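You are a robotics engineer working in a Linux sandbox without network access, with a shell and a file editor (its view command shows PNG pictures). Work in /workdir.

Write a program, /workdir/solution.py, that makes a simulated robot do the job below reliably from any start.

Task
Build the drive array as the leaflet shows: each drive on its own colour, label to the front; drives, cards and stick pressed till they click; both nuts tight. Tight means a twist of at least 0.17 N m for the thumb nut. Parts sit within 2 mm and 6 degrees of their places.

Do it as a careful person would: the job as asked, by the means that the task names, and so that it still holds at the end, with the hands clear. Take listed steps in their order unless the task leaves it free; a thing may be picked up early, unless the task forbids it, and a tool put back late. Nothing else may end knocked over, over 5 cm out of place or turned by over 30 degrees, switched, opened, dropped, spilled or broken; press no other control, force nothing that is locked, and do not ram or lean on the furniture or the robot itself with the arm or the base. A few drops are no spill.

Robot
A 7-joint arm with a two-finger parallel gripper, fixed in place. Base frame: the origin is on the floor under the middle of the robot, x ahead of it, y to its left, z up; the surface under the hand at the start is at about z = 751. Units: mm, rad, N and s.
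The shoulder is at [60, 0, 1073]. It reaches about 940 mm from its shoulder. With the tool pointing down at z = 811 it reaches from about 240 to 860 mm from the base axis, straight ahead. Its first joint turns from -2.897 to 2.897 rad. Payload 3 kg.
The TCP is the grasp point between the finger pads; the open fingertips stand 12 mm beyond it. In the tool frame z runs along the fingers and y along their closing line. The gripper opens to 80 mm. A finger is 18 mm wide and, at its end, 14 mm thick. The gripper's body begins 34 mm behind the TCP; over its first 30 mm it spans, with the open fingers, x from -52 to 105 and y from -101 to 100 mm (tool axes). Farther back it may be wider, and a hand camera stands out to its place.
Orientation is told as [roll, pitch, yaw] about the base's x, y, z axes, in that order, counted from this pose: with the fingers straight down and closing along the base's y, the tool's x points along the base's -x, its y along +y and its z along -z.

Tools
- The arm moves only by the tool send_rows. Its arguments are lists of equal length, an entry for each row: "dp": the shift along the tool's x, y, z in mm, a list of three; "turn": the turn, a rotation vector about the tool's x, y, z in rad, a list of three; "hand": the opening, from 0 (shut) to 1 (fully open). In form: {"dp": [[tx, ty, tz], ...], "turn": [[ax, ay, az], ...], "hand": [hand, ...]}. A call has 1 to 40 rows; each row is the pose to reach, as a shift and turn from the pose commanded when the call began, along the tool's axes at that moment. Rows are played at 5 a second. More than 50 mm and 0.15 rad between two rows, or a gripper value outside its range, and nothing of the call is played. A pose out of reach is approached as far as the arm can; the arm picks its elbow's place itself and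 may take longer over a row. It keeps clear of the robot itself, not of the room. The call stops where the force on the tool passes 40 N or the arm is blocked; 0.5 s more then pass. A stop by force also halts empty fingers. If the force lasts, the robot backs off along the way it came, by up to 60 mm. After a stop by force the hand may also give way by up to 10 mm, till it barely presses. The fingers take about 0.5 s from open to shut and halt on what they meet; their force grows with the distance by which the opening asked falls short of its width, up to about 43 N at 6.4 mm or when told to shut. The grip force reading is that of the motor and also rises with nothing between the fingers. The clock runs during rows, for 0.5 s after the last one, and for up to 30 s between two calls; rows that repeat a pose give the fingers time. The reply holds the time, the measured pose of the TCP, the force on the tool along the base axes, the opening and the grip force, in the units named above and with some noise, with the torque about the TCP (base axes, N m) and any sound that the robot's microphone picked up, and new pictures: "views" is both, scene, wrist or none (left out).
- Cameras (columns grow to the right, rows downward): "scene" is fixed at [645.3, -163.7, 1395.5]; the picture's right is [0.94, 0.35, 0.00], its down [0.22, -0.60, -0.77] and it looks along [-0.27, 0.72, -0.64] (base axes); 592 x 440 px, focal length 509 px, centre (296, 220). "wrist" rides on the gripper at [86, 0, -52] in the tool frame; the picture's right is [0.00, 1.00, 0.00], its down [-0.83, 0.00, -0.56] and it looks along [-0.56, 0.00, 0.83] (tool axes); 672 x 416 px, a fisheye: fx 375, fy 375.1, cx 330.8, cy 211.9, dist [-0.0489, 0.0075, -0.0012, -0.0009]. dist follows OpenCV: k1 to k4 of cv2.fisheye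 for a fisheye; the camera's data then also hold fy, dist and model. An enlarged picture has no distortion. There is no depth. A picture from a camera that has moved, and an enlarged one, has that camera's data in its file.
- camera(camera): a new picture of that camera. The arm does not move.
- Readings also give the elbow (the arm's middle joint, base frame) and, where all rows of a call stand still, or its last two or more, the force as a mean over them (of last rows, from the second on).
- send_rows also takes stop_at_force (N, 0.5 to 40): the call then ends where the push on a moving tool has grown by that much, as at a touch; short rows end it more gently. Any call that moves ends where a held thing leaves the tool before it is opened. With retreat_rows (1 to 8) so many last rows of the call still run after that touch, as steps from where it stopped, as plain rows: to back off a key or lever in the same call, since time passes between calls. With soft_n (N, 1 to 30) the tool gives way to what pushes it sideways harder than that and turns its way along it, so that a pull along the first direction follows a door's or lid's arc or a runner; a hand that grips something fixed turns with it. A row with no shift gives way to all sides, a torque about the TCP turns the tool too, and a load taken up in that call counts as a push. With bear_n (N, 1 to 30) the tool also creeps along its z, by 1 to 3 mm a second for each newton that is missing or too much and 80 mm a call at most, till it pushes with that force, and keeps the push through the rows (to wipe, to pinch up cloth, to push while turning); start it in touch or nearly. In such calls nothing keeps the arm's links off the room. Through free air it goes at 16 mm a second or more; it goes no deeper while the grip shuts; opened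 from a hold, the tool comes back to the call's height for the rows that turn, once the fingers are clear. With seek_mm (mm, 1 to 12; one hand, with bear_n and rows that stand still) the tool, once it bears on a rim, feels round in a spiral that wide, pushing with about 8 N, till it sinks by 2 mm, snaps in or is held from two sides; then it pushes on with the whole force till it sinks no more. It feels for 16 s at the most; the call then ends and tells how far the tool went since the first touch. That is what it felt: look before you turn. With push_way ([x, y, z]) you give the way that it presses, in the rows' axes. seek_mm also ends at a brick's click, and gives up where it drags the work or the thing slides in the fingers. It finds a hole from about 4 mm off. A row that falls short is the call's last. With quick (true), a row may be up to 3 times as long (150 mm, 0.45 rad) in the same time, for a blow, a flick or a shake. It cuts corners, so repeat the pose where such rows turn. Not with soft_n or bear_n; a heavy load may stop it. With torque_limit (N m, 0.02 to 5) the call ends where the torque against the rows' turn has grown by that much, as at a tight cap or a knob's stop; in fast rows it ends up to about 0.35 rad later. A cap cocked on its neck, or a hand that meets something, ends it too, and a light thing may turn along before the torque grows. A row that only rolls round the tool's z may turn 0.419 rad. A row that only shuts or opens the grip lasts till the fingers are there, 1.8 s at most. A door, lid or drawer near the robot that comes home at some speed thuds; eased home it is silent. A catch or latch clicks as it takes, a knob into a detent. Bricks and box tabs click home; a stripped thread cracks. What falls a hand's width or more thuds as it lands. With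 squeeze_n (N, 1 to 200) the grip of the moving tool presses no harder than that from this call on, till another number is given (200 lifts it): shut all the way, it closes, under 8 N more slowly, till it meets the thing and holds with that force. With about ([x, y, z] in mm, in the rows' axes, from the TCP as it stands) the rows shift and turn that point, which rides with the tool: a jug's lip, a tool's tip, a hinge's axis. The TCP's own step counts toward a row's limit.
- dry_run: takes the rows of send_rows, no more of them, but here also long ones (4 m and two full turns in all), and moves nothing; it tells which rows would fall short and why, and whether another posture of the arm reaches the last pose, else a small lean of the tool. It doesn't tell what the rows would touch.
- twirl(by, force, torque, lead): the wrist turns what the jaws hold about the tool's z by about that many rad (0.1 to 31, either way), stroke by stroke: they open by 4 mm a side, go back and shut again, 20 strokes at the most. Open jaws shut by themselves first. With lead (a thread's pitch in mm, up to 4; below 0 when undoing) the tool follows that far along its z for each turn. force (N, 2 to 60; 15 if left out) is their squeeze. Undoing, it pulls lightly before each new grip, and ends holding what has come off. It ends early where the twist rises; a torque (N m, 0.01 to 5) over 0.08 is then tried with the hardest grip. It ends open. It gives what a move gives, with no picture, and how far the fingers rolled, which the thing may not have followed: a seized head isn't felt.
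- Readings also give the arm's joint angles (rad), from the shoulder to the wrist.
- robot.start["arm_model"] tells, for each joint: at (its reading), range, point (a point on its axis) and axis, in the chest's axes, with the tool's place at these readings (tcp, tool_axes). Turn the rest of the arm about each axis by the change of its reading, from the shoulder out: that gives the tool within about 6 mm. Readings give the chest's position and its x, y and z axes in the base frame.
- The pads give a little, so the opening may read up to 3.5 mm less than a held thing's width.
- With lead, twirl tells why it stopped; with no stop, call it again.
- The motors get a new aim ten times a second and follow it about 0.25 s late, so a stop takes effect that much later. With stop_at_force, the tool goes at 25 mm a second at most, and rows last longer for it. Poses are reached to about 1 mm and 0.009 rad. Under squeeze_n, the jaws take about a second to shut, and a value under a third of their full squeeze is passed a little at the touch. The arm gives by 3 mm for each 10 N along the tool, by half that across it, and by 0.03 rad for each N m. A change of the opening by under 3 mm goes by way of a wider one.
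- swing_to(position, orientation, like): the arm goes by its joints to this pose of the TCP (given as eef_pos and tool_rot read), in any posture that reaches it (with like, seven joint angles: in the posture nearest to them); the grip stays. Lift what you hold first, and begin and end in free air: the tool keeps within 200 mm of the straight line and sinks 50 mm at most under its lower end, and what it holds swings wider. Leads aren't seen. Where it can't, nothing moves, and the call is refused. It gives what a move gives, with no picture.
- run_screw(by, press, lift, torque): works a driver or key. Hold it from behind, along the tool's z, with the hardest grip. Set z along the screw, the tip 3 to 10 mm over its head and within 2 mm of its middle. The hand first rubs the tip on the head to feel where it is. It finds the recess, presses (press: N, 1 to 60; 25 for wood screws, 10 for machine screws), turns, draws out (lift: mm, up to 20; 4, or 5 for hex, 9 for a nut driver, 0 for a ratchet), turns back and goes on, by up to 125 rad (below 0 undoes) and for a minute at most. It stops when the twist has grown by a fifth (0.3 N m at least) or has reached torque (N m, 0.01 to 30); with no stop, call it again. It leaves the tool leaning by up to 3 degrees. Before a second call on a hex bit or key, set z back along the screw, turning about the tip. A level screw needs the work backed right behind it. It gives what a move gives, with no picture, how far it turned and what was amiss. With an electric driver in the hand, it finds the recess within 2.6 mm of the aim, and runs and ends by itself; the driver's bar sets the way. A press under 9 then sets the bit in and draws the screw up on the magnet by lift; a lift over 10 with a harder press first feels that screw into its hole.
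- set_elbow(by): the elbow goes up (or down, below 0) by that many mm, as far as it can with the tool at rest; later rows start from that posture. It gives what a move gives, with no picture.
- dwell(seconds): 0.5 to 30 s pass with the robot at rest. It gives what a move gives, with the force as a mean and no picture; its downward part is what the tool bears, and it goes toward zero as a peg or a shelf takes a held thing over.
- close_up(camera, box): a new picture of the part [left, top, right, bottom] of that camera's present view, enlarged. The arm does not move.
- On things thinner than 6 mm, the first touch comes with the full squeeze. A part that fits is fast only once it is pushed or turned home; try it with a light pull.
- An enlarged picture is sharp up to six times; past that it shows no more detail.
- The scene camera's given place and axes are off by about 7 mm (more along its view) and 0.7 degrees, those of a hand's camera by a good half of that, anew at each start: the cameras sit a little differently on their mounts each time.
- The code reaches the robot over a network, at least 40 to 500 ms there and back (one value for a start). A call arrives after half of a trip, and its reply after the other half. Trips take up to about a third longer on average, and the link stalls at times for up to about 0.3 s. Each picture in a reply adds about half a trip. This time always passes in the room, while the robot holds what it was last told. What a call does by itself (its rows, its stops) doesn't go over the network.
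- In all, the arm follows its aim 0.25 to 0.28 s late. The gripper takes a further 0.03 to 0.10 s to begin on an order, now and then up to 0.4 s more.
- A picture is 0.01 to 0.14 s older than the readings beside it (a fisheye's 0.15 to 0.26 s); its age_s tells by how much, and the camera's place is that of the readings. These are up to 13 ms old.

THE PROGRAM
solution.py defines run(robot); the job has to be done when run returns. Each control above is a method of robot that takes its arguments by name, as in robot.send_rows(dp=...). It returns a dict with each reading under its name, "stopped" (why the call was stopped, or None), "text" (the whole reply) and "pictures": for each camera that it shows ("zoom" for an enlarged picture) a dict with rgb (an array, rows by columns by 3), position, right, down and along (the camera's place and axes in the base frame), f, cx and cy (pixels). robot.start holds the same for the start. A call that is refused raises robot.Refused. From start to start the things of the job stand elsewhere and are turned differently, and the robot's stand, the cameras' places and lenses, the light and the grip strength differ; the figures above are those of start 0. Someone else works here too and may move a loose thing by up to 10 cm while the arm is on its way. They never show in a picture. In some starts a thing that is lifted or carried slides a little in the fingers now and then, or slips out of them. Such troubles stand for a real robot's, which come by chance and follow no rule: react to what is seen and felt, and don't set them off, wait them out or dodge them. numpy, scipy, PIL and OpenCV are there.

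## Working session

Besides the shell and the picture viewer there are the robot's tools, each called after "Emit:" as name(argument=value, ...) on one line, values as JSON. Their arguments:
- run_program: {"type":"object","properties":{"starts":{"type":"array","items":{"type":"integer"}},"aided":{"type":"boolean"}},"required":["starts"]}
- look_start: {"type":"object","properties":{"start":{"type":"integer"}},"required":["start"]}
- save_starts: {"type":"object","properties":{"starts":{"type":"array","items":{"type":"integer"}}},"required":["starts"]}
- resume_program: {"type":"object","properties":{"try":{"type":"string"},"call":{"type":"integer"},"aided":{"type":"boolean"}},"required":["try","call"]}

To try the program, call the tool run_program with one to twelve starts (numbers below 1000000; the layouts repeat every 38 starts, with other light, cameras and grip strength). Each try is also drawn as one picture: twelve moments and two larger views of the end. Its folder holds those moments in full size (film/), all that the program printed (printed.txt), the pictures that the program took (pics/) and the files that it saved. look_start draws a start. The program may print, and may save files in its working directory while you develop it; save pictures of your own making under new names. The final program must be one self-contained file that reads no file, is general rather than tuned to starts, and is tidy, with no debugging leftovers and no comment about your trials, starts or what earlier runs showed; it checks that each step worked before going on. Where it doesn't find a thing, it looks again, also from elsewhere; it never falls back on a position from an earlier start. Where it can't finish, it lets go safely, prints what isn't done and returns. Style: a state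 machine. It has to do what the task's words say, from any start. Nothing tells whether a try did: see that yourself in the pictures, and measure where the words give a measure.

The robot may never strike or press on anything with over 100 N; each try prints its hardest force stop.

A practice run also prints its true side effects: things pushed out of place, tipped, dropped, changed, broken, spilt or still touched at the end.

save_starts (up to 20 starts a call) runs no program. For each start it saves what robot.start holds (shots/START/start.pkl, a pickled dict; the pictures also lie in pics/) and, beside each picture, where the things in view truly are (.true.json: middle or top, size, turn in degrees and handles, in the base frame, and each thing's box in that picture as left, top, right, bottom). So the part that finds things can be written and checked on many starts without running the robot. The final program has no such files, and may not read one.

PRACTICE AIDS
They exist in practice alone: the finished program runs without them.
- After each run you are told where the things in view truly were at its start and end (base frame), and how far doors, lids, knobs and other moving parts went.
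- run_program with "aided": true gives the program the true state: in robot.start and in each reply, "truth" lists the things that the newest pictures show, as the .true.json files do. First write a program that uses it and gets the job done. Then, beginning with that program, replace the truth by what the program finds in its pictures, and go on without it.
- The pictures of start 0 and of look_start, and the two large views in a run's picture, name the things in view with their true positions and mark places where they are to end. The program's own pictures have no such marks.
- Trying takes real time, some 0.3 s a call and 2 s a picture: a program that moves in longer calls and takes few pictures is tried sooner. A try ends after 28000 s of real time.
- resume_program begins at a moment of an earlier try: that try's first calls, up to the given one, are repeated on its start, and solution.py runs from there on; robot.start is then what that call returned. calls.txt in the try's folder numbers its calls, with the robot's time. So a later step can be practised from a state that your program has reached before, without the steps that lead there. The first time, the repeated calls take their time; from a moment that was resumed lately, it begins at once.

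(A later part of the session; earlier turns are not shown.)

Emit:
run_program(starts=[312,313,314,315,316,317,318,319,320,321,322,323])

```text
start 312: the program ran to its end; ended at 2097 s after 873 calls; force stops 0; side effects: none; picture: runs/047_start312/film.png
truly, at the start (base frame, mm): array chassis middle [415.0, 499.0, 826.0], turned 129.0 degrees; guide comb middle [-56.0, 561.0, 782.0], turned 145.0 degrees; long sleeve middle [189.0, 325.0, 780.0], turned 174.0 degrees; guide comb middle [233.0, 492.0, 782.0], turned -162.0 degrees; long sleeve middle [243.0, 283.0, 780.0], turned 165.0 degrees; top plate middle [104.0, 432.0, 762.0], turned -56.0 degrees; black fan middle [461.0, 138.0, 782.0], turned 62.0 degrees; white dust filter middle [594.0, 255.0, 788.0], turned -42.0 degrees; purple cache battery middle [361.0, 306.0, 773.0], turned -102.0 degrees; red array drive middle [224.0, 642.0, 813.0], turned -47.0 degrees; yellow array drive middle [180.0, 601.0, 813.0], turned -47.0 degrees; green array drive middle [246.0, 663.0, 813.0], turned -47.0 degrees; blue array drive middle [202.0, 622.0, 813.0], turned -47.0 degrees; thumb nut middle [290.0, 438.0, 762.0], turned -150.0 degrees; thumb nut middle [300.0, 174.0, 762.0], turned -145.0 degrees; red controller card middle [509.0, 296.0, 790.0], turned -42.0 degrees
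truly, at the end (base frame, mm): array chassis middle [415.0, 496.0, 826.0], turned 128.0 degrees; guide comb middle [440.0, 463.0, 796.0], turned -53.0 degrees; guide comb middle [390.0, 529.0, 796.0], turned 127.0 degrees; long sleeve middle [442.0, 462.0, 854.0], turned 155.0 degrees; top plate middle [415.0, 497.0, 893.0], turned 128.0 degrees; black fan middle [356.0, 551.0, 796.0], turned 127.0 degrees; white dust filter middle [337.0, 576.0, 796.0], turned -53.0 degrees; purple cache battery middle [511.0, 434.0, 787.0], turned -52.0 degrees; red array drive middle [444.0, 518.0, 827.0], turned 127.0 degrees; yellow array drive middle [425.0, 504.0, 827.0], turned 127.0 degrees; green array drive middle [406.0, 489.0, 827.0], turned 128.0 degrees; blue array drive middle [387.0, 474.0, 827.0], turned 128.0 degrees; thumb nut middle [442.0, 462.0, 897.0], turned -172.0 degrees; thumb nut middle [389.0, 531.0, 897.0], turned -178.0 degrees; red controller card middle [463.0, 435.0, 798.0], turned 127.0 degrees; teal memory module middle [462.0, 396.0, 781.0], turned -53.0 degrees
The drive array is built.

start 313: the program ran to its end; ended at 772 s after 318 calls; force stops 0; side effects: none; picture: runs/047_start313/film.png
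truly, at the start (base frame, mm): array chassis middle [400.0, 394.0, 826.0], turned 141.0 degrees; guide comb middle [-30.0, 569.0, 782.0], turned 91.0 degrees; long sleeve middle [84.0, 686.0, 780.0], turned 134.0 degrees; guide comb middle [221.0, 704.0, 782.0], turned 28.0 degrees; long sleeve middle [272.0, 636.0, 780.0], turned 127.0 degrees; top plate middle [84.0, 404.0, 762.0], turned 44.0 degrees; black fan middle [390.0, 199.0, 782.0], turned -101.0 degrees; white dust filter middle [614.0, 206.0, 788.0], turned -42.0 degrees; purple cache battery middle [296.0, 327.0, 773.0], turned -99.0 degrees; red array drive middle [181.0, 569.0, 813.0], turned -52.0 degrees; yellow array drive middle [134.0, 532.0, 813.0], turned -52.0 degrees; green array drive middle [204.0, 588.0, 813.0], turned -52.0 degrees; blue array drive middle [157.0, 550.0, 813.0], turned -52.0 degrees; thumb nut middle [85.0, 600.0, 762.0], turned -157.0 degrees; thumb nut middle [249.0, 263.0, 762.0], turned 25.0 degrees; red controller card middle [529.0, 249.0, 790.0], turned -42.0 degrees
truly, at the end (base frame, mm): array chassis middle [400.0, 393.0, 826.0], turned 140.0 degrees; guide comb middle [-30.0, 569.0, 782.0], turned 91.0 degrees; long sleeve middle [84.0, 686.0, 780.0], turned 134.0 degrees; guide comb middle [221.0, 704.0, 782.0], turned 28.0 degrees; long sleeve middle [272.0, 636.0, 780.0], turned 127.0 degrees; top plate middle [84.0, 404.0, 762.0], turned 44.0 degrees; black fan middle [390.0, 199.0, 782.0], turned -101.0 degrees; white dust filter middle [614.0, 206.0, 788.0], turned -42.0 degrees; purple cache battery middle [352.0, 338.0, 771.0], turned -130.0 degrees; red array drive middle [181.0, 569.0, 813.0], turned -52.0 degrees; yellow array drive middle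 [134.0, 532.0, 813.0], turned -52.0 degrees; green array drive middle [204.0, 588.0, 813.0], turned -52.0 degrees; blue array drive middle [157.0, 550.0, 813.0], turned -52.0 degrees; thumb nut middle [85.0, 600.0, 762.0], turned -157.0 degrees; thumb nut middle [249.0, 263.0, 762.0], turned 25.0 degrees; red controller card middle [529.0, 249.0, 790.0], turned -42.0 degrees
purple battery: it has left the fingers
purple battery: it does not go in
purple battery: it does not go in
purple battery: it does not go in
purple battery: it does not go in
purple battery: it does not go in
purple battery: it does not go in
purple battery: it does not go in
purple battery: it does not go in
purple battery: it does not go in
purple battery: it does not go in
purple battery: it does not go in
purple battery: it does not go in
Not done: purple battery, red controller card, dust filter, orange stick, fan, first comb, second comb, first sleeve, second sleeve, green drive, blue drive, yellow drive, red drive, top plate, first thumb nut, second thumb nut

start 314: the program ran to its end; ended at 1824 s after 831 calls; force stops 0; side effects: none; picture: runs/047_start314/film.png
truly, at the start (base frame, mm): array chassis middle [384.0, 415.0, 826.0], turned -45.0 degrees; guide comb middle [17.0, 611.0, 782.0], turned 52.0 degrees; long sleeve middle [175.0, 638.0, 780.0], turned 145.0 degrees; guide comb middle [91.0, 650.0, 782.0], turned 158.0 degrees; long sleeve middle [119.0, 591.0, 780.0], turned -21.0 degrees; top plate middle [115.0, 468.0, 762.0], turned -34.0 degrees; black fan middle [295.0, 233.0, 782.0], turned 138.0 degrees; white dust filter middle [599.0, 219.0, 788.0], turned -52.0 degrees; purple cache battery middle [449.0, 162.0, 773.0], turned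 16.0 degrees; red array drive middle [264.0, 570.0, 813.0], turned -41.0 degrees; yellow array drive middle [225.0, 525.0, 813.0], turned -41.0 degrees; green array drive middle [284.0, 592.0, 813.0], turned -41.0 degrees; blue array drive middle [244.0, 547.0, 813.0], turned -41.0 degrees; thumb nut middle [208.0, 350.0, 762.0], turned 132.0 degrees; thumb nut middle [408.0, 533.0, 762.0], turned -67.0 degrees; red controller card middle [523.0, 275.0, 790.0], turned -52.0 degrees
truly, at the end (base frame, mm): array chassis middle [383.0, 414.0, 826.0], turned -45.0 degrees; guide comb middle [353.0, 443.0, 796.0], turned 135.0 degrees; long sleeve middle [352.0, 445.0, 854.0], turned 23.0 degrees; guide comb middle [412.0, 385.0, 796.0], turned -45.0 degrees; long sleeve middle [414.0, 383.0, 854.0], turned -169.0 degrees; top plate middle [383.0, 415.0, 893.0], turned 135.0 degrees; black fan middle [449.0, 369.0, 796.0], turned 135.0 degrees; white dust filter middle [471.0, 346.0, 796.0], turned 135.0 degrees; purple cache battery middle [280.0, 464.0, 787.0], turned -45.0 degrees; red array drive middle [357.0, 389.0, 827.0], turned -45.0 degrees; yellow array drive middle [374.0, 406.0, 827.0], turned -45.0 degrees; green array drive middle [391.0, 423.0, 827.0], turned -45.0 degrees; blue array drive middle [408.0, 440.0, 827.0], turned -45.0 degrees; thumb nut middle [352.0, 445.0, 897.0], turned -179.0 degrees; thumb nut middle [414.0, 384.0, 897.0], turned -83.0 degrees; red controller card middle [329.0, 468.0, 798.0], turned -45.0 degrees
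The drive array is built.

start 315: the program ran to its end; ended at 2195 s after 876 calls; force stops 0; side effects: none; picture: runs/047_start315/film.png
truly, at the start (base frame, mm): array chassis middle [623.0, 141.0, 826.0], turned -90.0 degrees; guide comb middle [765.0, 202.0, 782.0], turned 172.0 degrees; long sleeve middle [470.0, 256.0, 780.0], turned 99.0 degrees; guide comb middle [519.0, 574.0, 782.0], turned 116.0 degrees; long sleeve middle [683.0, 557.0, 780.0], turned 74.0 degrees; top plate middle [514.0, 382.0, 762.0], turned -174.0 degrees; black fan middle [463.0, 142.0, 782.0], turned -10.0 degrees; white dust filter middle [716.0, -132.0, 788.0], turned -90.0 degrees; purple cache battery middle [498.0, -116.0, 773.0], turned -128.0 degrees; red array drive middle [733.0, 411.0, 813.0], turned -86.0 degrees; yellow array drive middle [673.0, 406.0, 813.0], turned -86.0 degrees; green array drive middle [763.0, 413.0, 813.0], turned -86.0 degrees; blue array drive middle [703.0, 408.0, 813.0], turned -86.0 degrees; thumb nut middle [585.0, 513.0, 762.0], turned -2.0 degrees; thumb nut middle [538.0, -32.0, 762.0], turned 59.0 degrees; red controller card middle [690.0, -41.0, 790.0], turned -90.0 degrees
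truly, at the end (base frame, mm): array chassis middle [622.0, 142.0, 826.0], turned -90.0 degrees; guide comb middle [622.0, 183.0, 796.0], turned 90.0 degrees; long sleeve middle [622.0, 98.0, 854.0], turned 23.0 degrees; guide comb middle [622.0, 100.0, 796.0], turned -90.0 degrees; top plate middle [622.0, 141.0, 893.0], turned -90.0 degrees; black fan middle [637.0, 62.0, 796.0], turned -90.0 degrees; white dust filter middle [637.0, 31.0, 796.0], turned -90.0 degrees; purple cache battery middle [584.0, 249.0, 787.0], turned 90.0 degrees; red array drive middle [586.0, 141.0, 827.0], turned -90.0 degrees; yellow array drive middle [610.0, 142.0, 827.0], turned -90.0 degrees; green array drive middle [634.0, 142.0, 827.0], turned -90.0 degrees; blue array drive middle [658.0, 142.0, 827.0], turned -90.0 degrees; thumb nut middle [623.0, 98.0, 897.0], turned -133.0 degrees; thumb nut middle [622.0, 185.0, 897.0], turned -167.0 degrees; red controller card middle [622.0, 220.0, 798.0], turned -90.0 degrees; orange boot stick middle [575.0, 46.0, 790.0], turned 90.0 degrees
The drive array is built.

start 316: the program ran to its end; ended at 1964 s after 823 calls; force stops 0; side effects: none; picture: runs/047_start316/film.png
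truly, at the start (base frame, mm): array chassis middle [450.0, 363.0, 826.0], turned -48.0 degrees; guide comb middle [160.0, 626.0, 782.0], turned 9.0 degrees; long sleeve middle [44.0, 606.0, 780.0], turned -10.0 degrees; guide comb middle [308.0, 678.0, 782.0], turned -141.0 degrees; long sleeve middle [175.0, 520.0, 780.0], turned -99.0 degrees; top plate middle [223.0, 368.0, 762.0], turned -130.0 degrees; black fan middle [347.0, 232.0, 782.0], turned -46.0 degrees; white dust filter middle [673.0, 213.0, 788.0], turned -35.0 degrees; purple cache battery middle [453.0, 200.0, 773.0], turned 168.0 degrees; red array drive middle [360.0, 570.0, 813.0], turned -44.0 degrees; yellow array drive middle [319.0, 526.0, 813.0], turned -44.0 degrees; green array drive middle [381.0, 592.0, 813.0], turned -44.0 degrees; blue array drive middle [339.0, 548.0, 813.0], turned -44.0 degrees; thumb nut middle [563.0, 411.0, 762.0], turned -85.0 degrees; thumb nut middle [167.0, 451.0, 762.0], turned -159.0 degrees; red controller card middle [584.0, 245.0, 790.0], turned -35.0 degrees
truly, at the end (base frame, mm): array chassis middle [449.0, 362.0, 826.0], turned -48.0 degrees; guide comb middle [477.0, 331.0, 796.0], turned -48.0 degrees; long sleeve middle [478.0, 330.0, 854.0], turned -72.0 degrees; guide comb middle [421.0, 393.0, 796.0], turned 132.0 degrees; long sleeve middle [420.0, 395.0, 854.0], turned -13.0 degrees; top plate middle [449.0, 362.0, 893.0], turned -48.0 degrees; black fan middle [513.0, 313.0, 796.0], turned -48.0 degrees; white dust filter middle [534.0, 289.0, 796.0], turned -48.0 degrees; purple cache battery middle [349.0, 417.0, 787.0], turned 132.0 degrees; red array drive middle [423.0, 338.0, 827.0], turned -48.0 degrees; yellow array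 drive middle [440.0, 354.0, 827.0], turned -49.0 degrees; green array drive middle [458.0, 370.0, 827.0], turned -48.0 degrees; blue array drive middle [476.0, 386.0, 827.0], turned -47.0 degrees; thumb nut middle [478.0, 330.0, 897.0], turned 90.0 degrees; thumb nut middle [420.0, 394.0, 897.0], turned -92.0 degrees; red controller card middle [398.0, 419.0, 798.0], turned -48.0 degrees
The drive array is built.

start 317: the program ran to its end; ended at 2399 s after 1042 calls; force stops 0; side effects: none; picture: runs/047_start317/film.png
truly, at the start (base frame, mm): array chassis middle [303.0, 395.0, 826.0], turned -116.0 degrees; guide comb middle [127.0, 514.0, 782.0], turned -31.0 degrees; long sleeve middle [172.0, 827.0, 780.0], turned 145.0 degrees; guide comb middle [80.0, 715.0, 782.0], turned 7.0 degrees; long sleeve middle [184.0, 759.0, 780.0], turned 32.0 degrees; top plate middle [3.0, 566.0, 762.0], turned -63.0 degrees; black fan middle [374.0, 163.0, 782.0], turned -153.0 degrees; white dust filter middle [568.0, 311.0, 788.0], turned -47.0 degrees; purple cache battery middle [458.0, 197.0, 773.0], turned 16.0 degrees; red array drive middle [237.0, 632.0, 813.0], turned -16.0 degrees; yellow array drive middle [220.0, 574.0, 813.0], turned -16.0 degrees; green array drive middle [245.0, 660.0, 813.0], turned -16.0 degrees; blue array drive middle [228.0, 603.0, 813.0], turned -16.0 degrees; thumb nut middle [154.0, 304.0, 762.0], turned -38.0 degrees; thumb nut middle [211.0, 246.0, 762.0], turned 65.0 degrees; red controller card middle [488.0, 361.0, 790.0], turned -47.0 degrees
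truly, at the end (base frame, mm): array chassis middle [301.0, 392.0, 826.0], turned -116.0 degrees; guide comb middle [319.0, 429.0, 796.0], turned 64.0 degrees; long sleeve middle [282.0, 353.0, 854.0], turned -139.0 degrees; guide comb middle [282.0, 355.0, 796.0], turned -116.0 degrees; top plate middle [302.0, 392.0, 893.0], turned 64.0 degrees; black fan middle [279.0, 315.0, 796.0], turned 64.0 degrees; white dust filter middle [264.0, 286.0, 796.0], turned 63.0 degrees; purple cache battery middle [315.0, 505.0, 787.0], turned 64.0 degrees; red array drive middle [269.0, 408.0, 827.0], turned -116.0 degrees; yellow array drive middle [290.0, 397.0, 827.0], turned -116.0 degrees; green array drive middle [312.0, 386.0, 827.0], turned -116.0 degrees; blue array drive middle [333.0, 376.0, 827.0], turned -116.0 degrees; thumb nut middle [320.0, 431.0, 897.0], turned -65.0 degrees; thumb nut middle [282.0, 353.0, 897.0], turned -86.0 degrees; red controller card middle [334.0, 460.0, 799.0], turned -116.0 degrees; teal memory module middle [370.0, 478.0, 781.0], turned 64.0 degrees
red controller card: it does not go in
red controller card: it is not down in its seat
red controller card: it did not come free of its holder
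red controller card: it did not come free of its holder
blue drive: it does not go in
top plate: it is not where it was sought
The drive array is built.

start 318: the program ran to its end; ended at 2140 s after 937 calls; force stops 1, the hardest at 40 N; side effects: none; picture: runs/047_start318/film.png
truly, at the start (base frame, mm): array chassis middle [600.0, 155.0, 826.0], turned -90.0 degrees; guide comb middle [676.0, 500.0, 782.0], turned -76.0 degrees; long sleeve middle [515.0, 388.0, 780.0], turned 40.0 degrees; guide comb middle [457.0, 459.0, 782.0], turned -137.0 degrees; long sleeve middle [653.0, 635.0, 779.0], turned -67.0 degrees; top plate middle [447.0, 296.0, 762.0], turned -16.0 degrees; black fan middle [475.0, 90.0, 782.0], turned -153.0 degrees; white dust filter middle [655.0, -121.0, 788.0], turned -90.0 degrees; purple cache battery middle [737.0, 14.0, 773.0], turned -109.0 degrees; red array drive middle [642.0, 400.0, 813.0], turned -80.0 degrees; yellow array drive middle [583.0, 390.0, 813.0], turned -80.0 degrees; green array drive middle [671.0, 405.0, 813.0], turned -80.0 degrees; blue array drive middle [612.0, 395.0, 813.0], turned -80.0 degrees; thumb nut middle [719.0, 66.0, 762.0], turned -4.0 degrees; thumb nut middle [486.0, -33.0, 762.0], turned -143.0 degrees; red controller card middle [630.0, -30.0, 790.0], turned -90.0 degrees
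truly, at the end (base frame, mm): array chassis middle [599.0, 155.0, 826.0], turned -90.0 degrees; guide comb middle [600.0, 197.0, 796.0], turned 90.0 degrees; long sleeve middle [600.0, 199.0, 854.0], turned -112.0 degrees; guide comb middle [600.0, 114.0, 796.0], turned -90.0 degrees; long sleeve middle [600.0, 112.0, 854.0], turned -22.0 degrees; top plate middle [599.0, 155.0, 893.0], turned -89.0 degrees; black fan middle [614.0, 76.0, 796.0], turned 90.0 degrees; white dust filter middle [614.0, 44.0, 796.0], turned -90.0 degrees; purple cache battery middle [561.0, 263.0, 787.0], turned 90.0 degrees; red array drive middle [563.0, 155.0, 827.0], turned -90.0 degrees; yellow array drive middle [587.0, 155.0, 827.0], turned -90.0 degrees; green array drive middle [611.0, 155.0, 827.0], turned -90.0 degrees; blue array drive middle [635.0, 155.0, 827.0], turned -90.0 degrees; thumb nut middle [600.0, 112.0, 897.0], turned -167.0 degrees; thumb nut middle [599.0, 199.0, 897.0], turned 12.0 degrees; red controller card middle [599.0, 233.0, 798.0], turned -90.0 degrees
dust filter: it has left the fingers
The drive array is built.

start 319: the program ran to its end; ended at 2288 s after 923 calls; force stops 0; side effects: none; picture: runs/047_start319/film.png
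truly, at the start (base frame, mm): array chassis middle [468.0, 468.0, 826.0], turned -23.0 degrees; guide comb middle [214.0, 748.0, 782.0], turned 95.0 degrees; long sleeve middle [118.0, 613.0, 780.0], turned 176.0 degrees; long sleeve middle [199.0, 584.0, 780.0], turned 20.0 degrees; top plate middle [177.0, 472.0, 762.0], turned 66.0 degrees; black fan middle [459.0, 212.0, 782.0], turned -144.0 degrees; white dust filter middle [678.0, 265.0, 788.0], turned -51.0 degrees; purple cache battery middle [390.0, 335.0, 773.0], turned -143.0 degrees; red array drive middle [304.0, 652.0, 813.0], turned -51.0 degrees; yellow array drive middle [258.0, 614.0, 813.0], turned -51.0 degrees; green array drive middle [328.0, 671.0, 813.0], turned -51.0 degrees; blue array drive middle [281.0, 633.0, 813.0], turned -51.0 degrees; thumb nut middle [325.0, 374.0, 762.0], turned 119.0 degrees; thumb nut middle [397.0, 159.0, 762.0], turned -169.0 degrees; red controller card middle [601.0, 320.0, 790.0], turned -51.0 degrees; teal memory module middle [650.0, 299.0, 773.0], turned -51.0 degrees
truly, at the end (base frame, mm): array chassis middle [468.0, 468.0, 826.0], turned -23.0 degrees; guide comb middle [507.0, 452.0, 796.0], turned -23.0 degrees; long sleeve middle [429.0, 485.0, 854.0], turned 17.0 degrees; guide comb middle [430.0, 484.0, 796.0], turned 157.0 degrees; long sleeve middle [508.0, 451.0, 854.0], turned 90.0 degrees; top plate middle [468.0, 468.0, 893.0], turned 157.0 degrees; black fan middle [546.0, 449.0, 796.0], turned 157.0 degrees; white dust filter middle [576.0, 437.0, 796.0], turned 157.0 degrees; purple cache battery middle [354.0, 475.0, 787.0], turned -23.0 degrees; red array drive middle [454.0, 435.0, 827.0], turned -23.0 degrees; yellow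 array drive middle [464.0, 457.0, 827.0], turned -23.0 degrees; green array drive middle [473.0, 479.0, 827.0], turned -23.0 degrees; blue array drive middle [482.0, 501.0, 827.0], turned -23.0 degrees; thumb nut middle [508.0, 451.0, 897.0], turned 124.0 degrees; thumb nut middle [428.0, 485.0, 897.0], turned 12.0 degrees; red controller card middle [398.0, 498.0, 799.0], turned -23.0 degrees
first thumb nut: it has left the fingers
second thumb nut: it is not where it was sought
The drive array is built.

start 320: the program ran to its end; ended at 2184 s after 1012 calls; force stops 0; side effects: none; picture: runs/047_start320/film.png
truly, at the start (base frame, mm): array chassis middle [344.0, 503.0, 826.0], turned 25.0 degrees; guide comb middle [144.0, 747.0, 782.0], turned 45.0 degrees; long sleeve middle [273.0, 782.0, 780.0], turned -122.0 degrees; guide comb middle [-79.0, 646.0, 782.0], turned -172.0 degrees; long sleeve middle [72.0, 794.0, 780.0], turned -45.0 degrees; top plate middle [53.0, 698.0, 762.0], turned 44.0 degrees; black fan middle [349.0, 219.0, 782.0], turned -110.0 degrees; white dust filter middle [546.0, 322.0, 788.0], turned -56.0 degrees; purple cache battery middle [392.0, 268.0, 773.0], turned -89.0 degrees; red array drive middle [251.0, 682.0, 813.0], turned -51.0 degrees; yellow array drive middle [204.0, 644.0, 813.0], turned -51.0 degrees; green array drive middle [274.0, 701.0, 813.0], turned -51.0 degrees; blue array drive middle [228.0, 663.0, 813.0], turned -51.0 degrees; thumb nut middle [171.0, 395.0, 762.0], turned -148.0 degrees; thumb nut middle [434.0, 202.0, 762.0], turned 137.0 degrees; red controller card middle [474.0, 383.0, 790.0], turned -56.0 degrees
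truly, at the end (base frame, mm): array chassis middle [344.0, 503.0, 826.0], turned 25.0 degrees; guide comb middle [381.0, 520.0, 796.0], turned 25.0 degrees; long sleeve middle [272.0, 776.0, 759.0], turned -132.0 degrees; guide comb middle [307.0, 486.0, 796.0], turned -155.0 degrees; long sleeve middle [304.0, 485.0, 854.0], turned -179.0 degrees; top plate middle [53.0, 698.0, 762.0], turned 44.0 degrees; black fan middle [409.0, 549.0, 796.0], turned -155.0 degrees; white dust filter middle [439.0, 563.0, 796.0], turned -155.0 degrees; purple cache battery middle [262.0, 423.0, 787.0], turned -155.0 degrees; red array drive middle [251.0, 682.0, 813.0], turned -51.0 degrees; yellow array drive middle [204.0, 644.0, 813.0], turned -51.0 degrees; green array drive middle [274.0, 701.0, 813.0], turned -51.0 degrees; blue array drive middle [228.0, 663.0, 813.0], turned -51.0 degrees; thumb nut middle [171.0, 395.0, 762.0], turned -148.0 degrees; thumb nut middle [434.0, 202.0, 762.0], turned 137.0 degrees; red controller card middle [273.0, 470.0, 798.0], turned 25.0 degrees
first comb: it slid in the fingers
second comb: it has left the fingers
second comb: it has left the fingers
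second sleeve: it has left the fingers
second sleeve: the hand has no room for it
second sleeve: the hand has no room for it
second sleeve: the hand has no room for it
second sleeve: the hand has no room for it
second sleeve: it is not where it was sought
second sleeve: it is not where it was sought
second sleeve: it is not where it was sought
second sleeve: the hand has no room for it
second sleeve: the hand has no room for it
second sleeve: the hand has no room for it
second sleeve: the hand has no room for it
second sleeve: the hand has no room for it
Not done: second sleeve, green drive, blue drive, yellow drive, red drive, top plate, first thumb nut, second thumb nut

start 321: the program ran to its end; ended at 2217 s after 906 calls; force stops 0; side effects: none; picture: runs/047_start321/film.png
truly, at the start (base frame, mm): array chassis middle [416.0, -65.0, 826.0], turned 5.0 degrees; guide comb middle [633.0, 268.0, 782.0], turned -172.0 degrees; long sleeve middle [322.0, 338.0, 780.0], turned 91.0 degrees; guide comb middle [638.0, 433.0, 782.0], turned 72.0 degrees; long sleeve middle [564.0, 249.0, 780.0], turned -169.0 degrees; top plate middle [424.0, 299.0, 762.0], turned -148.0 degrees; black fan middle [388.0, 106.0, 782.0], turned -8.0 degrees; white dust filter middle [540.0, -285.0, 788.0], turned -96.0 degrees; purple cache battery middle [312.0, -244.0, 773.0], turned 75.0 degrees; red array drive middle [538.0, 140.0, 813.0], turned -105.0 degrees; yellow array drive middle [480.0, 156.0, 813.0], turned -105.0 degrees; green array drive middle [567.0, 132.0, 813.0], turned -105.0 degrees; blue array drive middle [509.0, 148.0, 813.0], turned -105.0 degrees; thumb nut middle [392.0, 185.0, 762.0], turned 13.0 degrees; thumb nut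 middle [329.0, 101.0, 762.0], turned 22.0 degrees; red controller card middle [525.0, -191.0, 790.0], turned -96.0 degrees
truly, at the end (base frame, mm): array chassis middle [415.0, -65.0, 826.0], turned 5.0 degrees; guide comb middle [374.0, -68.0, 796.0], turned -175.0 degrees; long sleeve middle [372.0, -68.0, 854.0], turned 18.0 degrees; guide comb middle [457.0, -61.0, 796.0], turned 5.0 degrees; top plate middle [416.0, -65.0, 893.0], turned 4.0 degrees; black fan middle [493.0, -44.0, 796.0], turned 5.0 degrees; white dust filter middle [524.0, -41.0, 796.0], turned 5.0 degrees; purple cache battery middle [311.0, -111.0, 787.0], turned 5.0 degrees; red array drive middle [418.0, -100.0, 827.0], turned 5.0 degrees; yellow array drive middle [416.0, -77.0, 827.0], turned 5.0 degrees; green array drive middle [414.0, -53.0, 827.0], turned 5.0 degrees; blue array drive middle [412.0, -29.0, 827.0], turned 5.0 degrees; thumb nut middle [372.0, -68.0, 897.0], turned -88.0 degrees; thumb nut middle [458.0, -61.0, 897.0], turned 76.0 degrees; red controller card middle [339.0, -71.0, 798.0], turned 5.0 degrees; teal memory module middle [306.0, -50.0, 781.0], turned -175.0 degrees
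top plate: it is not where it was sought
The drive array is built.

start 322: the program ran to its end; ended at 1932 s after 863 calls; force stops 1, the hardest at 40 N; side effects: none; picture: runs/047_start322/film.png
truly, at the start (base frame, mm): array chassis middle [511.0, 93.0, 826.0], turned -94.0 degrees; guide comb middle [630.0, 281.0, 782.0], turned -179.0 degrees; long sleeve middle [411.0, 422.0, 780.0], turned 155.0 degrees; guide comb middle [507.0, 418.0, 782.0], turned 96.0 degrees; long sleeve middle [582.0, 507.0, 780.0], turned 12.0 degrees; top plate middle [303.0, 371.0, 762.0], turned 174.0 degrees; black fan middle [353.0, 193.0, 782.0], turned -166.0 degrees; white dust filter middle [569.0, -184.0, 788.0], turned -88.0 degrees; purple cache battery middle [310.0, -206.0, 773.0], turned -171.0 degrees; red array drive middle [487.0, 311.0, 813.0], turned -96.0 degrees; yellow array drive middle [427.0, 317.0, 813.0], turned -96.0 degrees; green array drive middle [517.0, 308.0, 813.0], turned -96.0 degrees; blue array drive middle [457.0, 314.0, 813.0], turned -96.0 degrees; thumb nut middle [463.0, 467.0, 762.0], turned 80.0 degrees; thumb nut middle [342.0, 20.0, 762.0], turned 121.0 degrees; red controller card middle [542.0, -93.0, 790.0], turned -88.0 degrees
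truly, at the end (base frame, mm): array chassis middle [510.0, 93.0, 826.0], turned -94.0 degrees; guide comb middle [506.0, 52.0, 796.0], turned -94.0 degrees; long sleeve middle [513.0, 137.0, 854.0], turned -103.0 degrees; guide comb middle [512.0, 135.0, 796.0], turned 86.0 degrees; long sleeve middle [506.0, 50.0, 854.0], turned -71.0 degrees; top plate middle [509.0, 94.0, 893.0], turned -94.0 degrees; black fan middle [518.0, 13.0, 796.0], turned 86.0 degrees; white dust filter middle [516.0, -19.0, 796.0], turned -94.0 degrees; purple cache battery middle [480.0, 204.0, 787.0], turned -95.0 degrees; red array drive middle [474.0, 96.0, 827.0], turned -94.0 degrees; yellow array drive middle [498.0, 94.0, 827.0], turned -94.0 degrees; green array drive middle [522.0, 92.0, 827.0], turned -94.0 degrees; blue array drive middle [546.0, 91.0, 827.0], turned -94.0 degrees; thumb nut middle [507.0, 50.0, 897.0], turned -13.0 degrees; thumb nut middle [513.0, 137.0, 897.0], turned -17.0 degrees; red controller card middle [515.0, 170.0, 798.0], turned -94.0 degrees
The drive array is built.

start 323: the program ran to its end; ended at 1980 s after 879 calls; force stops 0; side effects: none; picture: runs/047_start323/film.png
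truly, at the start (base frame, mm): array chassis middle [496.0, 427.0, 826.0], turned -123.0 degrees; guide comb middle [113.0, 685.0, 782.0], turned -1.0 degrees; guide comb middle [141.0, 591.0, 782.0], turned -51.0 degrees; long sleeve middle [224.0, 797.0, 780.0], turned -50.0 degrees; top plate middle [260.0, 485.0, 762.0], turned -137.0 degrees; black fan middle [529.0, 254.0, 782.0], turned -50.0 degrees; white dust filter middle [701.0, 312.0, 788.0], turned -38.0 degrees; purple cache battery middle [384.0, 287.0, 773.0], turned -139.0 degrees; red array drive middle [347.0, 648.0, 813.0], turned -26.0 degrees; yellow array drive middle [321.0, 594.0, 813.0], turned -26.0 degrees; green array drive middle [361.0, 674.0, 813.0], turned -26.0 degrees; blue array drive middle [334.0, 621.0, 813.0], turned -26.0 degrees; thumb nut middle [315.0, 337.0, 762.0], turned -155.0 degrees; thumb nut middle [377.0, 518.0, 762.0], turned -43.0 degrees; red controller card middle [613.0, 348.0, 790.0], turned -38.0 degrees; teal memory module middle [666.0, 339.0, 773.0], turned -38.0 degrees
truly, at the end (base frame, mm): array chassis middle [496.0, 427.0, 826.0], turned -123.0 degrees; guide comb middle [474.0, 392.0, 796.0], turned -123.0 degrees; long sleeve middle [473.0, 391.0, 854.0], turned 81.0 degrees; guide comb middle [518.0, 462.0, 796.0], turned 58.0 degrees; top plate middle [496.0, 427.0, 893.0], turned -122.0 degrees; black fan middle [465.0, 353.0, 796.0], turned -123.0 degrees; white dust filter middle [448.0, 326.0, 796.0], turned -122.0 degrees; purple cache battery middle [522.0, 539.0, 787.0], turned 58.0 degrees; red array drive middle [465.0, 447.0, 827.0], turned -123.0 degrees; yellow array drive middle [486.0, 434.0, 827.0], turned -122.0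 degrees; green array drive middle [506.0, 421.0, 827.0], turned -122.0 degrees; blue array drive middle [526.0, 408.0, 827.0], turned -123.0 degrees; thumb nut middle [519.0, 464.0, 897.0], turned 101.0 degrees; thumb nut middle [472.0, 391.0, 897.0], turned -86.0 degrees; red controller card middle [537.0, 491.0, 799.0], turned -123.0 degrees; teal memory module middle [574.0, 505.0, 781.0], turned 57.0 degrees
dust filter: it has left the fingers
The drive array is built.
```

View /workdir/runs/047_start313/film.png

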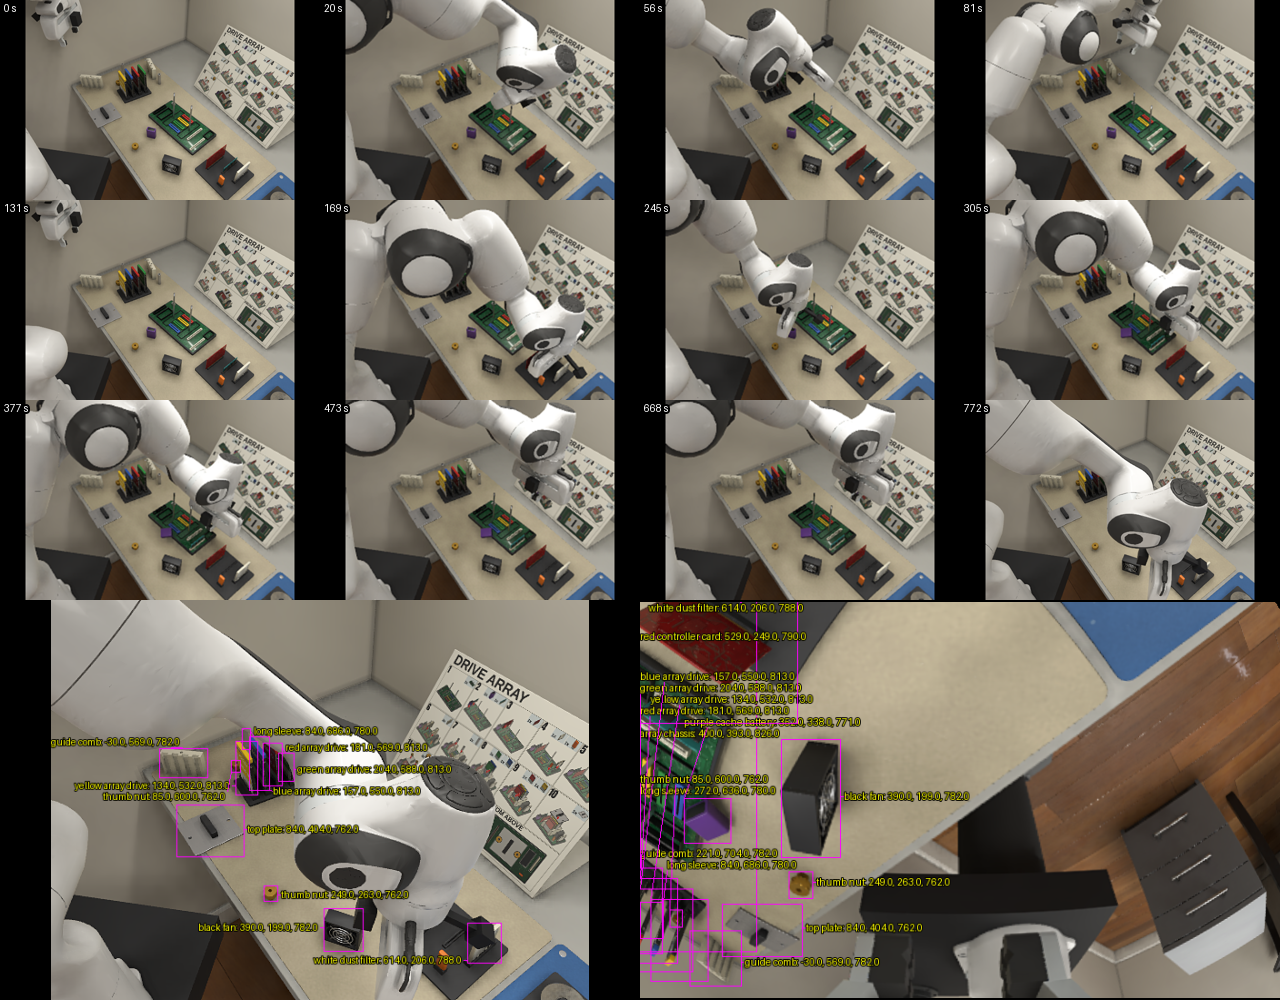

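```bash
cd /workdir && cat runs/047_start313/calls.txt | cut -c1-170 | sed -n 60,190p
```

```text
60 141.3 s swing_to
61 142.7 s send_rows
62 143.2 s close_up
63 150.6 s swing_to
64 156.2 s send_rows
65 157.6 s send_rows
66 158.1 s close_up
67 160.0 s send_rows
68 162.6 s send_rows
69 164.2 s send_rows
70 165.5 s send_rows
71 167.3 s send_rows
72 168.7 s send_rows
73 170.4 s send_rows
74 172.4 s send_rows
75 175.0 s send_rows
76 175.4 s close_up
77 176.1 s close_up
78 184.3 s send_rows
79 186.2 s swing_to
80 187.6 s send_rows
81 188.1 s close_up
82 188.8 s close_up
83 197.1 s swing_to
84 203.9 s send_rows
85 205.3 s send_rows
86 205.7 s close_up
87 207.5 s send_rows
88 208.9 s send_rows
89 210.1 s send_rows
90 212.6 s send_rows
91 214.2 s send_rows
92 216.0 s send_rows
93 218.6 s send_rows
94 224.6 s send_rows
95 225.9 s send_rows
96 226.4 s close_up
97 227.1 s close_up
98 232.7 s swing_to
99 234.1 s send_rows
100 234.5 s close_up
101 239.8 s swing_to
102 245.0 s send_rows
103 246.5 s send_rows
104 247.1 s close_up
105 249.1 s send_rows
106 251.7 s send_rows
107 253.3 s send_rows
108 254.6 s send_rows
109 256.6 s send_rows
110 258.1 s send_rows
111 259.8 s send_rows
112 261.9 s send_rows
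113 264.5 s send_rows
114 265.0 s close_up
115 265.6 s close_up
116 274.1 s send_rows
117 276.8 s swing_to
118 278.8 s send_rows
119 280.3 s swing_to
120 281.7 s send_rows
121 282.1 s close_up
122 282.9 s close_up
123 283.5 s close_up
124 289.0 s swing_to
125 295.6 s send_rows
126 297.0 s send_rows
127 297.5 s close_up
128 299.4 s send_rows
129 300.8 s send_rows
130 302.1 s send_rows
131 305.2 s send_rows
132 307.8 s send_rows
133 310.0 s send_rows
134 317.9 s send_rows
135 319.4 s swing_to
136 320.8 s send_rows
137 321.2 s close_up
138 321.9 s close_up
139 322.6 s close_up
140 327.5 s swing_to
141 334.1 s send_rows
142 335.4 s send_rows
143 336.0 s close_up
144 338.0 s send_rows
145 339.4 s send_rows
146 340.6 s send_rows
147 344.0 s send_rows
148 346.6 s send_rows
149 348.7 s send_rows
150 356.6 s send_rows
151 358.1 s swing_to
152 359.4 s send_rows
153 360.0 s close_up
154 360.7 s close_up
155 361.4 s close_up
156 366.7 s swing_to
157 373.2 s send_rows
158 374.6 s send_rows
159 375.1 s close_up
160 377.0 s send_rows
161 378.4 s send_rows
162 379.5 s send_rows
163 382.9 s send_rows
164 385.2 s send_rows
165 387.4 s send_rows
166 395.1 s send_rows
167 396.6 s swing_to
168 398.0 s send_rows
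169 398.6 s close_up
170 399.3 s close_up
171 399.9 s close_up
172 404.8 s swing_to
173 411.4 s send_rows
174 412.8 s send_rows
175 413.2 s close_up
176 415.2 s send_rows
177 416.7 s send_rows
178 418.1 s send_rows
179 421.2 s send_rows
180 423.8 s send_rows
181 426.0 s send_rows
182 434.0 s send_rows
183 435.4 s swing_to
184 436.9 s send_rows
185 437.5 s close_up
186 438.2 s close_up
187 438.9 s close_up
188 443.9 s swing_to
189 450.6 s send_rows
190 452.0 s send_rows
```

View /workdir/runs/047_start320/film.png

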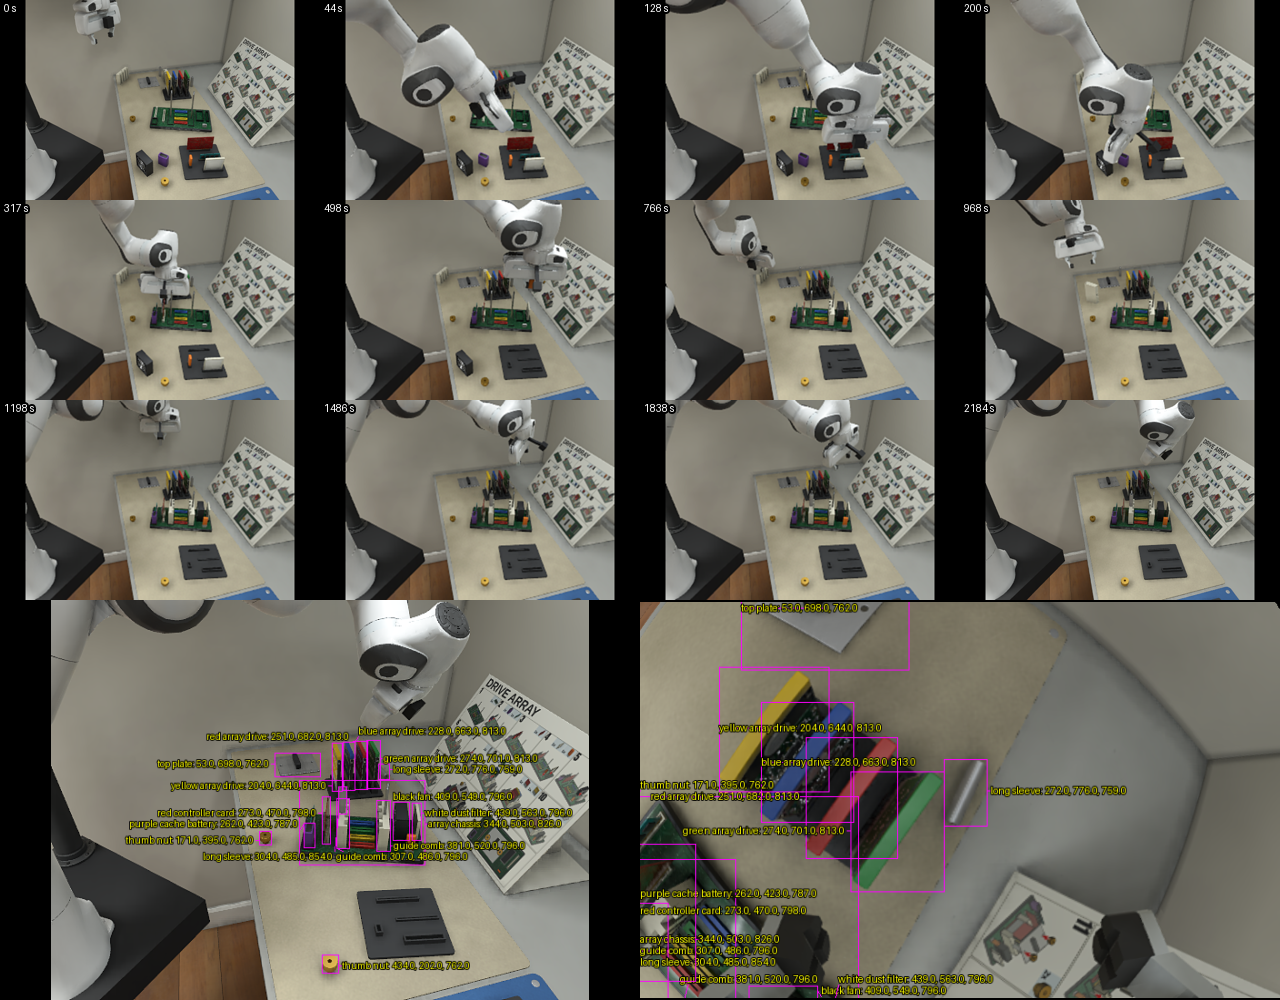

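```bash
cd /workdir && cat src/40_arm.py; head -3 runs/047_start313/calls.txt; ls runs/047_start313 runs/047_start313/film; ls runs/047_start313/pics | sed -n 60,110p | tr '\n' ' '
```

```text
# ----------------------------------------------------------------------------- the arm

Posture = namedtuple('Posture', 'joints slack balls')


class Chain:
    """The arm's joints, with the elbow at its top."""
    UPPER, FORE, KNEE, WRIST, HAND = 316.0, 384.0, 82.5, 88.0, 207.0
    RADII = np.array([46, 46, 52, 46, 58, 58, 45, 62, 62])
    BOUNDS = np.array([[-2.8, 2.8], [-1.6, 1.6], [0.78, 3.0], [-1.3, 1.3], [0.12, 3.0], [-3.55, 1.98]])

    def __init__(self, start):
        self.shoulder = np.add(start['chest position'], start['arm_model']['point'][0])

    def solve(self, tools):
        """For tool poses: joints 1, 2 and 4 to 7, how far they are from their bounds, balls on the arm."""
        z, tcp = tools[..., :3, 2], tools[..., :3, 3]
        hub = tcp - self.HAND * z - self.shoulder
        axis = unit(np.cross(UP, hub))
        a, b = np.hypot(self.UPPER, self.KNEE), np.hypot(self.FORE, self.KNEE)
        bend_a, bend_b = np.arctan2(self.KNEE, self.UPPER), np.arctan2(self.KNEE, self.FORE)
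        for _ in range(10):
            wrist = hub - self.WRIST * unit(np.cross(z, axis))
            out, d = unit(wrist * [1, 1, 0]), np.linalg.norm(wrist, axis=-1)
            q2 = (np.arccos(wrist[..., 2] / d) - bend_a
                  - np.arccos(np.clip((a * a + d * d - b * b) / (2 * a * d), -1, 1)))
            q4 = np.pi + bend_a + bend_b - np.arccos(np.clip((a * a + b * b - d * d) / (2 * a * b), -1, 1))
            fore = out * np.sin(q2 + q4)[..., None] + UP * np.cos(q2 + q4)[..., None]
            axis = unit(axis + 2 * unit(np.cross(fore, z)))

        def turn(u, v, about):
            return np.arctan2((np.cross(u, v) * about).sum(-1), (u * v).sum(-1))

        joints = np.stack([np.arctan2(out[..., 1], out[..., 0]), q2, q4, turn(np.cross(UP, out), axis, fore),
                           turn(fore, z, axis), wrapped(turn(axis, tools[..., :3, 1], z) + 0.785) - 0.785], -1)
        slack = np.minimum(joints - self.BOUNDS[:, 0], self.BOUNDS[:, 1] - joints).min(-1)
        wrist = wrist + self.shoulder
        balls = [tcp - k * z for k in (120, 160, 207, 235)]
        balls += [wrist - back * fore + side * axis for back, side in ((0, 0), (0, 75), (100, 85), (200, 30), (280, 0))]
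        return Posture(joints, slack, np.stack(balls, -2))

    def tool(self, joints):
        q1, q2, q4, q5, q6, q7 = joints
        upper = rot(UP * q1) @ rot([0, q2, 0])
        fore = upper @ rot([0, q4, 0])
        hand = fore @ rot(UP * q5) @ rot([0, q6, 0])
        tcp = upper @ [self.KNEE, 0, self.UPPER] + fore @ [-self.KNEE, 0, self.FORE] + hand @ [-self.WRIST, 0, self.HAND]
        return frame(self.shoulder + tcp, hand @ rot(UP * q7))

    def sweep(self, start, goal):
        """Tool poses on the way from one set of joints to another."""
        count = int(np.abs(goal - start).max() / 0.04) + 2
        return [self.tool(q) for q in np.linspace(start, goal, count)]


def between(A, B, share):
    turn = rot(share * rotvec(A[:3, :3].T @ B[:3, :3]))
    return frame(A[:3, 3] + share * (B[:3, 3] - A[:3, 3]), A[:3, :3] @ turn)


def line(A, B, step):
    count = int(np.ceil(max(distance(A, B) / step, angle_between(A, B) / 0.1, 1e-6)))
    return [between(A, B, (k + 1) / count) for k in range(count)]


class Trouble(Exception):
    """A step has not worked; args: why, and the state from which to try again."""


class Arm:
    """Keeps the commanded and the measured pose; a move tells whether it ran to its end."""
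    SHUT = 0.3

    def __init__(self, robot):
        self.robot, self.chain = robot, Chain(robot.start)
        self.bias, self.grip = np.zeros(3), 80.0
        self.holding = self.clicked = False
        self.note(robot.start)
        self.home = self.read

    def note(self, reply, aim=None):
        """Takes in the readings; after a stop the commanded pose is the measured one."""
        self.read = frame(reply['eef_pos'], Rotation.from_euler('xyz', reply['tool_rot']).as_matrix() @ TOOL_DOWN)
        self.opening, self.joints = reply['opening'], reply['joint angles']
        self.force = np.array(reply.get('mean force', reply['contact_force']), float)
        self.clicked |= any(sound in str(reply.get('heard')) for sound in ('snap', 'click'))
        self.stopped = reply['stopped'] or next((k for k in reply if k.startswith('out of reach')), None)
        self.aim = self.read if self.stopped or aim is None else aim
        self.settled = False
        if self.holding and (self.opening < self.SHUT or 'left the tool' in str(self.stopped)):
            self.holding = False
            raise Trouble('it has left the fingers', 'lost')
        return not self.stopped

    @property
    def pose(self):
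        """The tool's pose as the hand camera's data have it."""
        return shifted(self.read, self.bias)

    def rows(self, poses, **options):
        """Plays one row for each pose."""
        for first in range(0, len(poses), 40):
            aims = poses[first:first + 40]
            steps = [inverse(self.aim) @ T for T in aims]
            reply = self.robot.send_rows(dp=[T[:3, 3].tolist() for T in steps],
                                         turn=[rotvec(T[:3, :3]).tolist() for T in steps],
                                         hand=[self.grip / 80] * len(steps), **options)
            if not self.note(reply, aims[-1]):
                return False
        return True

    def rest(self, rows=2, **options):
        self.settled = self.rows([self.aim] * rows, **options)
        return self.settled

    def swing(self, goal):
        """Goes by the joints, and so keeps the elbow at its top."""
        like = np.insert(self.chain.solve(goal).joints, 2, 0.0)
        angles = Rotation.from_matrix(goal[:3, :3] @ TOOL_DOWN).as_euler('xyz')
        try:
            reply = self.robot.swing_to(position=goal[:3, 3].tolist(), orientation=angles.tolist(), like=like.tolist())
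        except self.robot.Refused:
            joints = self.chain.solve(self.aim).joints, self.chain.solve(goal).joints
            return self.rows(self.chain.sweep(*joints)[1:-1] + [goal])
        return self.note(reply, goal)

    def feel(self, goal, force, step=5):
        """Moves slowly to the goal, till it pushes with that force; a load that it sheds does not count."""
        start, way = self.aim, unit((goal - self.aim)[:3, 3])
        if self.rows(line(start, goal, step), stop_at_force=min(force + max(self.force @ way - 2, 0), 40)):
            return True
        if 'on the row' in self.stopped:
            self.aim = shifted(start, way * (way @ (self.read - start)[:3, 3]))
        return False

    def trimmed(self, target, point):
        """The aim that brings the tool to the target, most exactly at a point in its own axes.

        The arm takes its aim in steps of 1 mm and half a degree, so the trims are such steps too.
        """
        pose, notch = self.pose, np.radians(0.5)
        turn = rot(np.round(rotvec(target[:3, :3] @ pose[:3, :3].T) / notch * 0.85) * notch)
        miss = apply(target, point) - pose[:3, 3] - turn @ pose[:3, :3] @ point
        return frame(self.aim[:3, 3] + np.round(miss * [0.85, 0.85, 1]), turn @ self.aim[:3, :3])

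    def lower(self, target, point, heights, force=5, way=UP):
        """Comes down to these heights over the target and trims on the way, since joints at rest stick."""
        return all(self.feel(self.trimmed(shifted(target, h * way), point), force, 1 if h < 0 else 5) for h in heights)

    def unwind(self):
        """Draws up a little, and takes the joints away from their bounds."""
        bounds = self.chain.BOUNDS + [0.15, -0.15]
        eased = self.chain.tool(np.clip(self.chain.solve(self.aim).joints, *bounds.T))
        self.feel(raised(eased, max((self.aim - eased)[2, 3], 0) + 20), 8)

    def seek(self, force, width):
        """Feels round on a rim till what the hand holds or bears on sinks."""
        self.rows([self.aim] * 3, bear_n=force, seek_mm=width, push_way=(self.aim[:3, :3].T @ -UP).tolist())
        self.aim = self.read

        self.grip, self.holding = float(np.clip(opening, 0, 80)), False
        return self.rest(3)

    def weigh(self):
        self.rest(8)
        return -self.force[2]

    def twirl(self, by, torque):
        """Screws on what is between the fingers; tells why it stopped, if it did."""
        self.note(self.robot.twirl(by=by, force=45, torque=torque, lead=np.sign(by) * NUT_PITCH))
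        self.grip = min(self.opening, 80.0)
        return self.stopped or ''


class Eyes:
    """The two cameras; mounts: how each of them truly sits (see Picture.correct)."""

    def __init__(self, arm):
        self.arm, self.robot = arm, arm.robot
        self.first = self.robot.start['pictures']
        self.mounts = {'wrist': np.zeros(6), 'scene': np.zeros(6)}
        self.casts = {'wrist': np.zeros(3, np.float32), 'scene': np.zeros(3, np.float32)}

    def wrap(self, camera, data, tool):
        fingers = finger_solids(self.arm.opening)
        if camera == 'wrist':
            carrier, screens = tool, [(fingers + [Solid(44, 204, -100, -34)], tool)]
        else:
            shoulder, (joints, _, balls) = self.arm.chain.shoulder, self.arm.chain.solve(tool)
            elbow = shoulder + rot(UP * joints[0]) @ rot([0, joints[1], 0]) @ [Chain.KNEE, 0, Chain.UPPER]
            links = [(a, b, 60) for a, b in ((shoulder - UP * 330, shoulder), (shoulder, elbow), (elbow, balls[-1]))]
            spots = [(p, r) for a, b, r in links for p in np.linspace(a, b, 4)] + list(zip(balls, Chain.RADII))
            cubes = [Solid(1.7 * r, 1.7 * r, z - r, z + r, x, y) for (x, y, z), r in spots]
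            carrier, screens = np.eye(4), [(fingers + BODY, tool), (cubes, np.eye(4))]
        picture = Picture(data, carrier, self.mounts[camera], screens)
        picture.cast = self.casts[camera]
        return picture

    def lens(self, camera, tool):
        """The camera as it would stand with the tool there; its picture is of no use."""
        data = dict(self.first[camera])
        if camera == 'wrist':
            data.update(zip(('right', 'down', 'along'), CAMERA_AXES @ tool[:3, :3].T), position=apply(tool, CAMERA_PLACE))
        return self.wrap(camera, data, tool)

    def picture(self, camera, points=None):
        """A new picture, enlarged round the points if some are given."""
        arm = self.arm
        if not arm.settled:
            arm.rest()
        if points is None:
            data = self.robot.camera(camera=camera)['pictures'][camera]
        else:
            lens = self.lens(camera, arm.pose)
            pixels = np.clip(lens.project(points), 0, lens.size)
            shape = np.ones(2) if camera == 'wrist' else lens.size / lens.size[0]
            half = shape * np.clip((np.ptp(pixels, axis=0) / shape).max() / 2, 50, 200)
            middle = np.clip((pixels.min(0) + pixels.max(0)) / 2, half, lens.size - half)
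            box = [int(v) for v in np.r_[middle - half, middle + half]]
            data = self.robot.close_up(camera=camera, box=box)['pictures']['zoom']
        tool = arm.pose
        if camera == 'wrist':
            tool = shifted(arm.read, data['position'] - apply(arm.read, CAMERA_PLACE))
            arm.bias += 0.3 * (tool - arm.pose)[:3, 3]
        return self.wrap(camera, data, tool)
1 1.2 s send_rows
2 1.6 s camera
3 2.3 s camera
runs/047_start313:
calls.txt
film
film.png
pics
printed.txt
solution.py

runs/047_start313/film:
00_0s.png
01_20s.png
02_56s.png
03_81s.png
04_131s.png
05_169s.png
06_245s.png
07_305s.png
08_377s.png
09_473s.png
10_668s.png
11_772s.png
108_zoom.png 120_zoom.json 120_zoom.png 121_zoom.json 121_zoom.png 125_zoom.json 125_zoom.png 130_zoom.json 130_zoom.png 141_zoom.json 141_zoom.png 142_zoom.json 142_zoom.png 149_zoom.json 149_zoom.png 150_zoom.json 150_zoom.png 151_zoom.json 151_zoom.png 156_zoom.json 156_zoom.png 167_zoom.json 167_zoom.png 168_zoom.json 168_zoom.png 170_zoom.json 170_zoom.png 174_zoom.json 174_zoom.png 186_zoom.json 186_zoom.png 187_zoom.json 187_zoom.png 188_zoom.json 188_zoom.png 192_zoom.json 192_zoom.png 204_zoom.json 204_zoom.png 205_zoom.json 205_zoom.png 206_zoom.json 206_zoom.png 210_zoom.json 210_zoom.png 221_zoom.json 221_zoom.png 222_zoom.json 222_zoom.png 223_zoom.json 223_zoom.png 
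```

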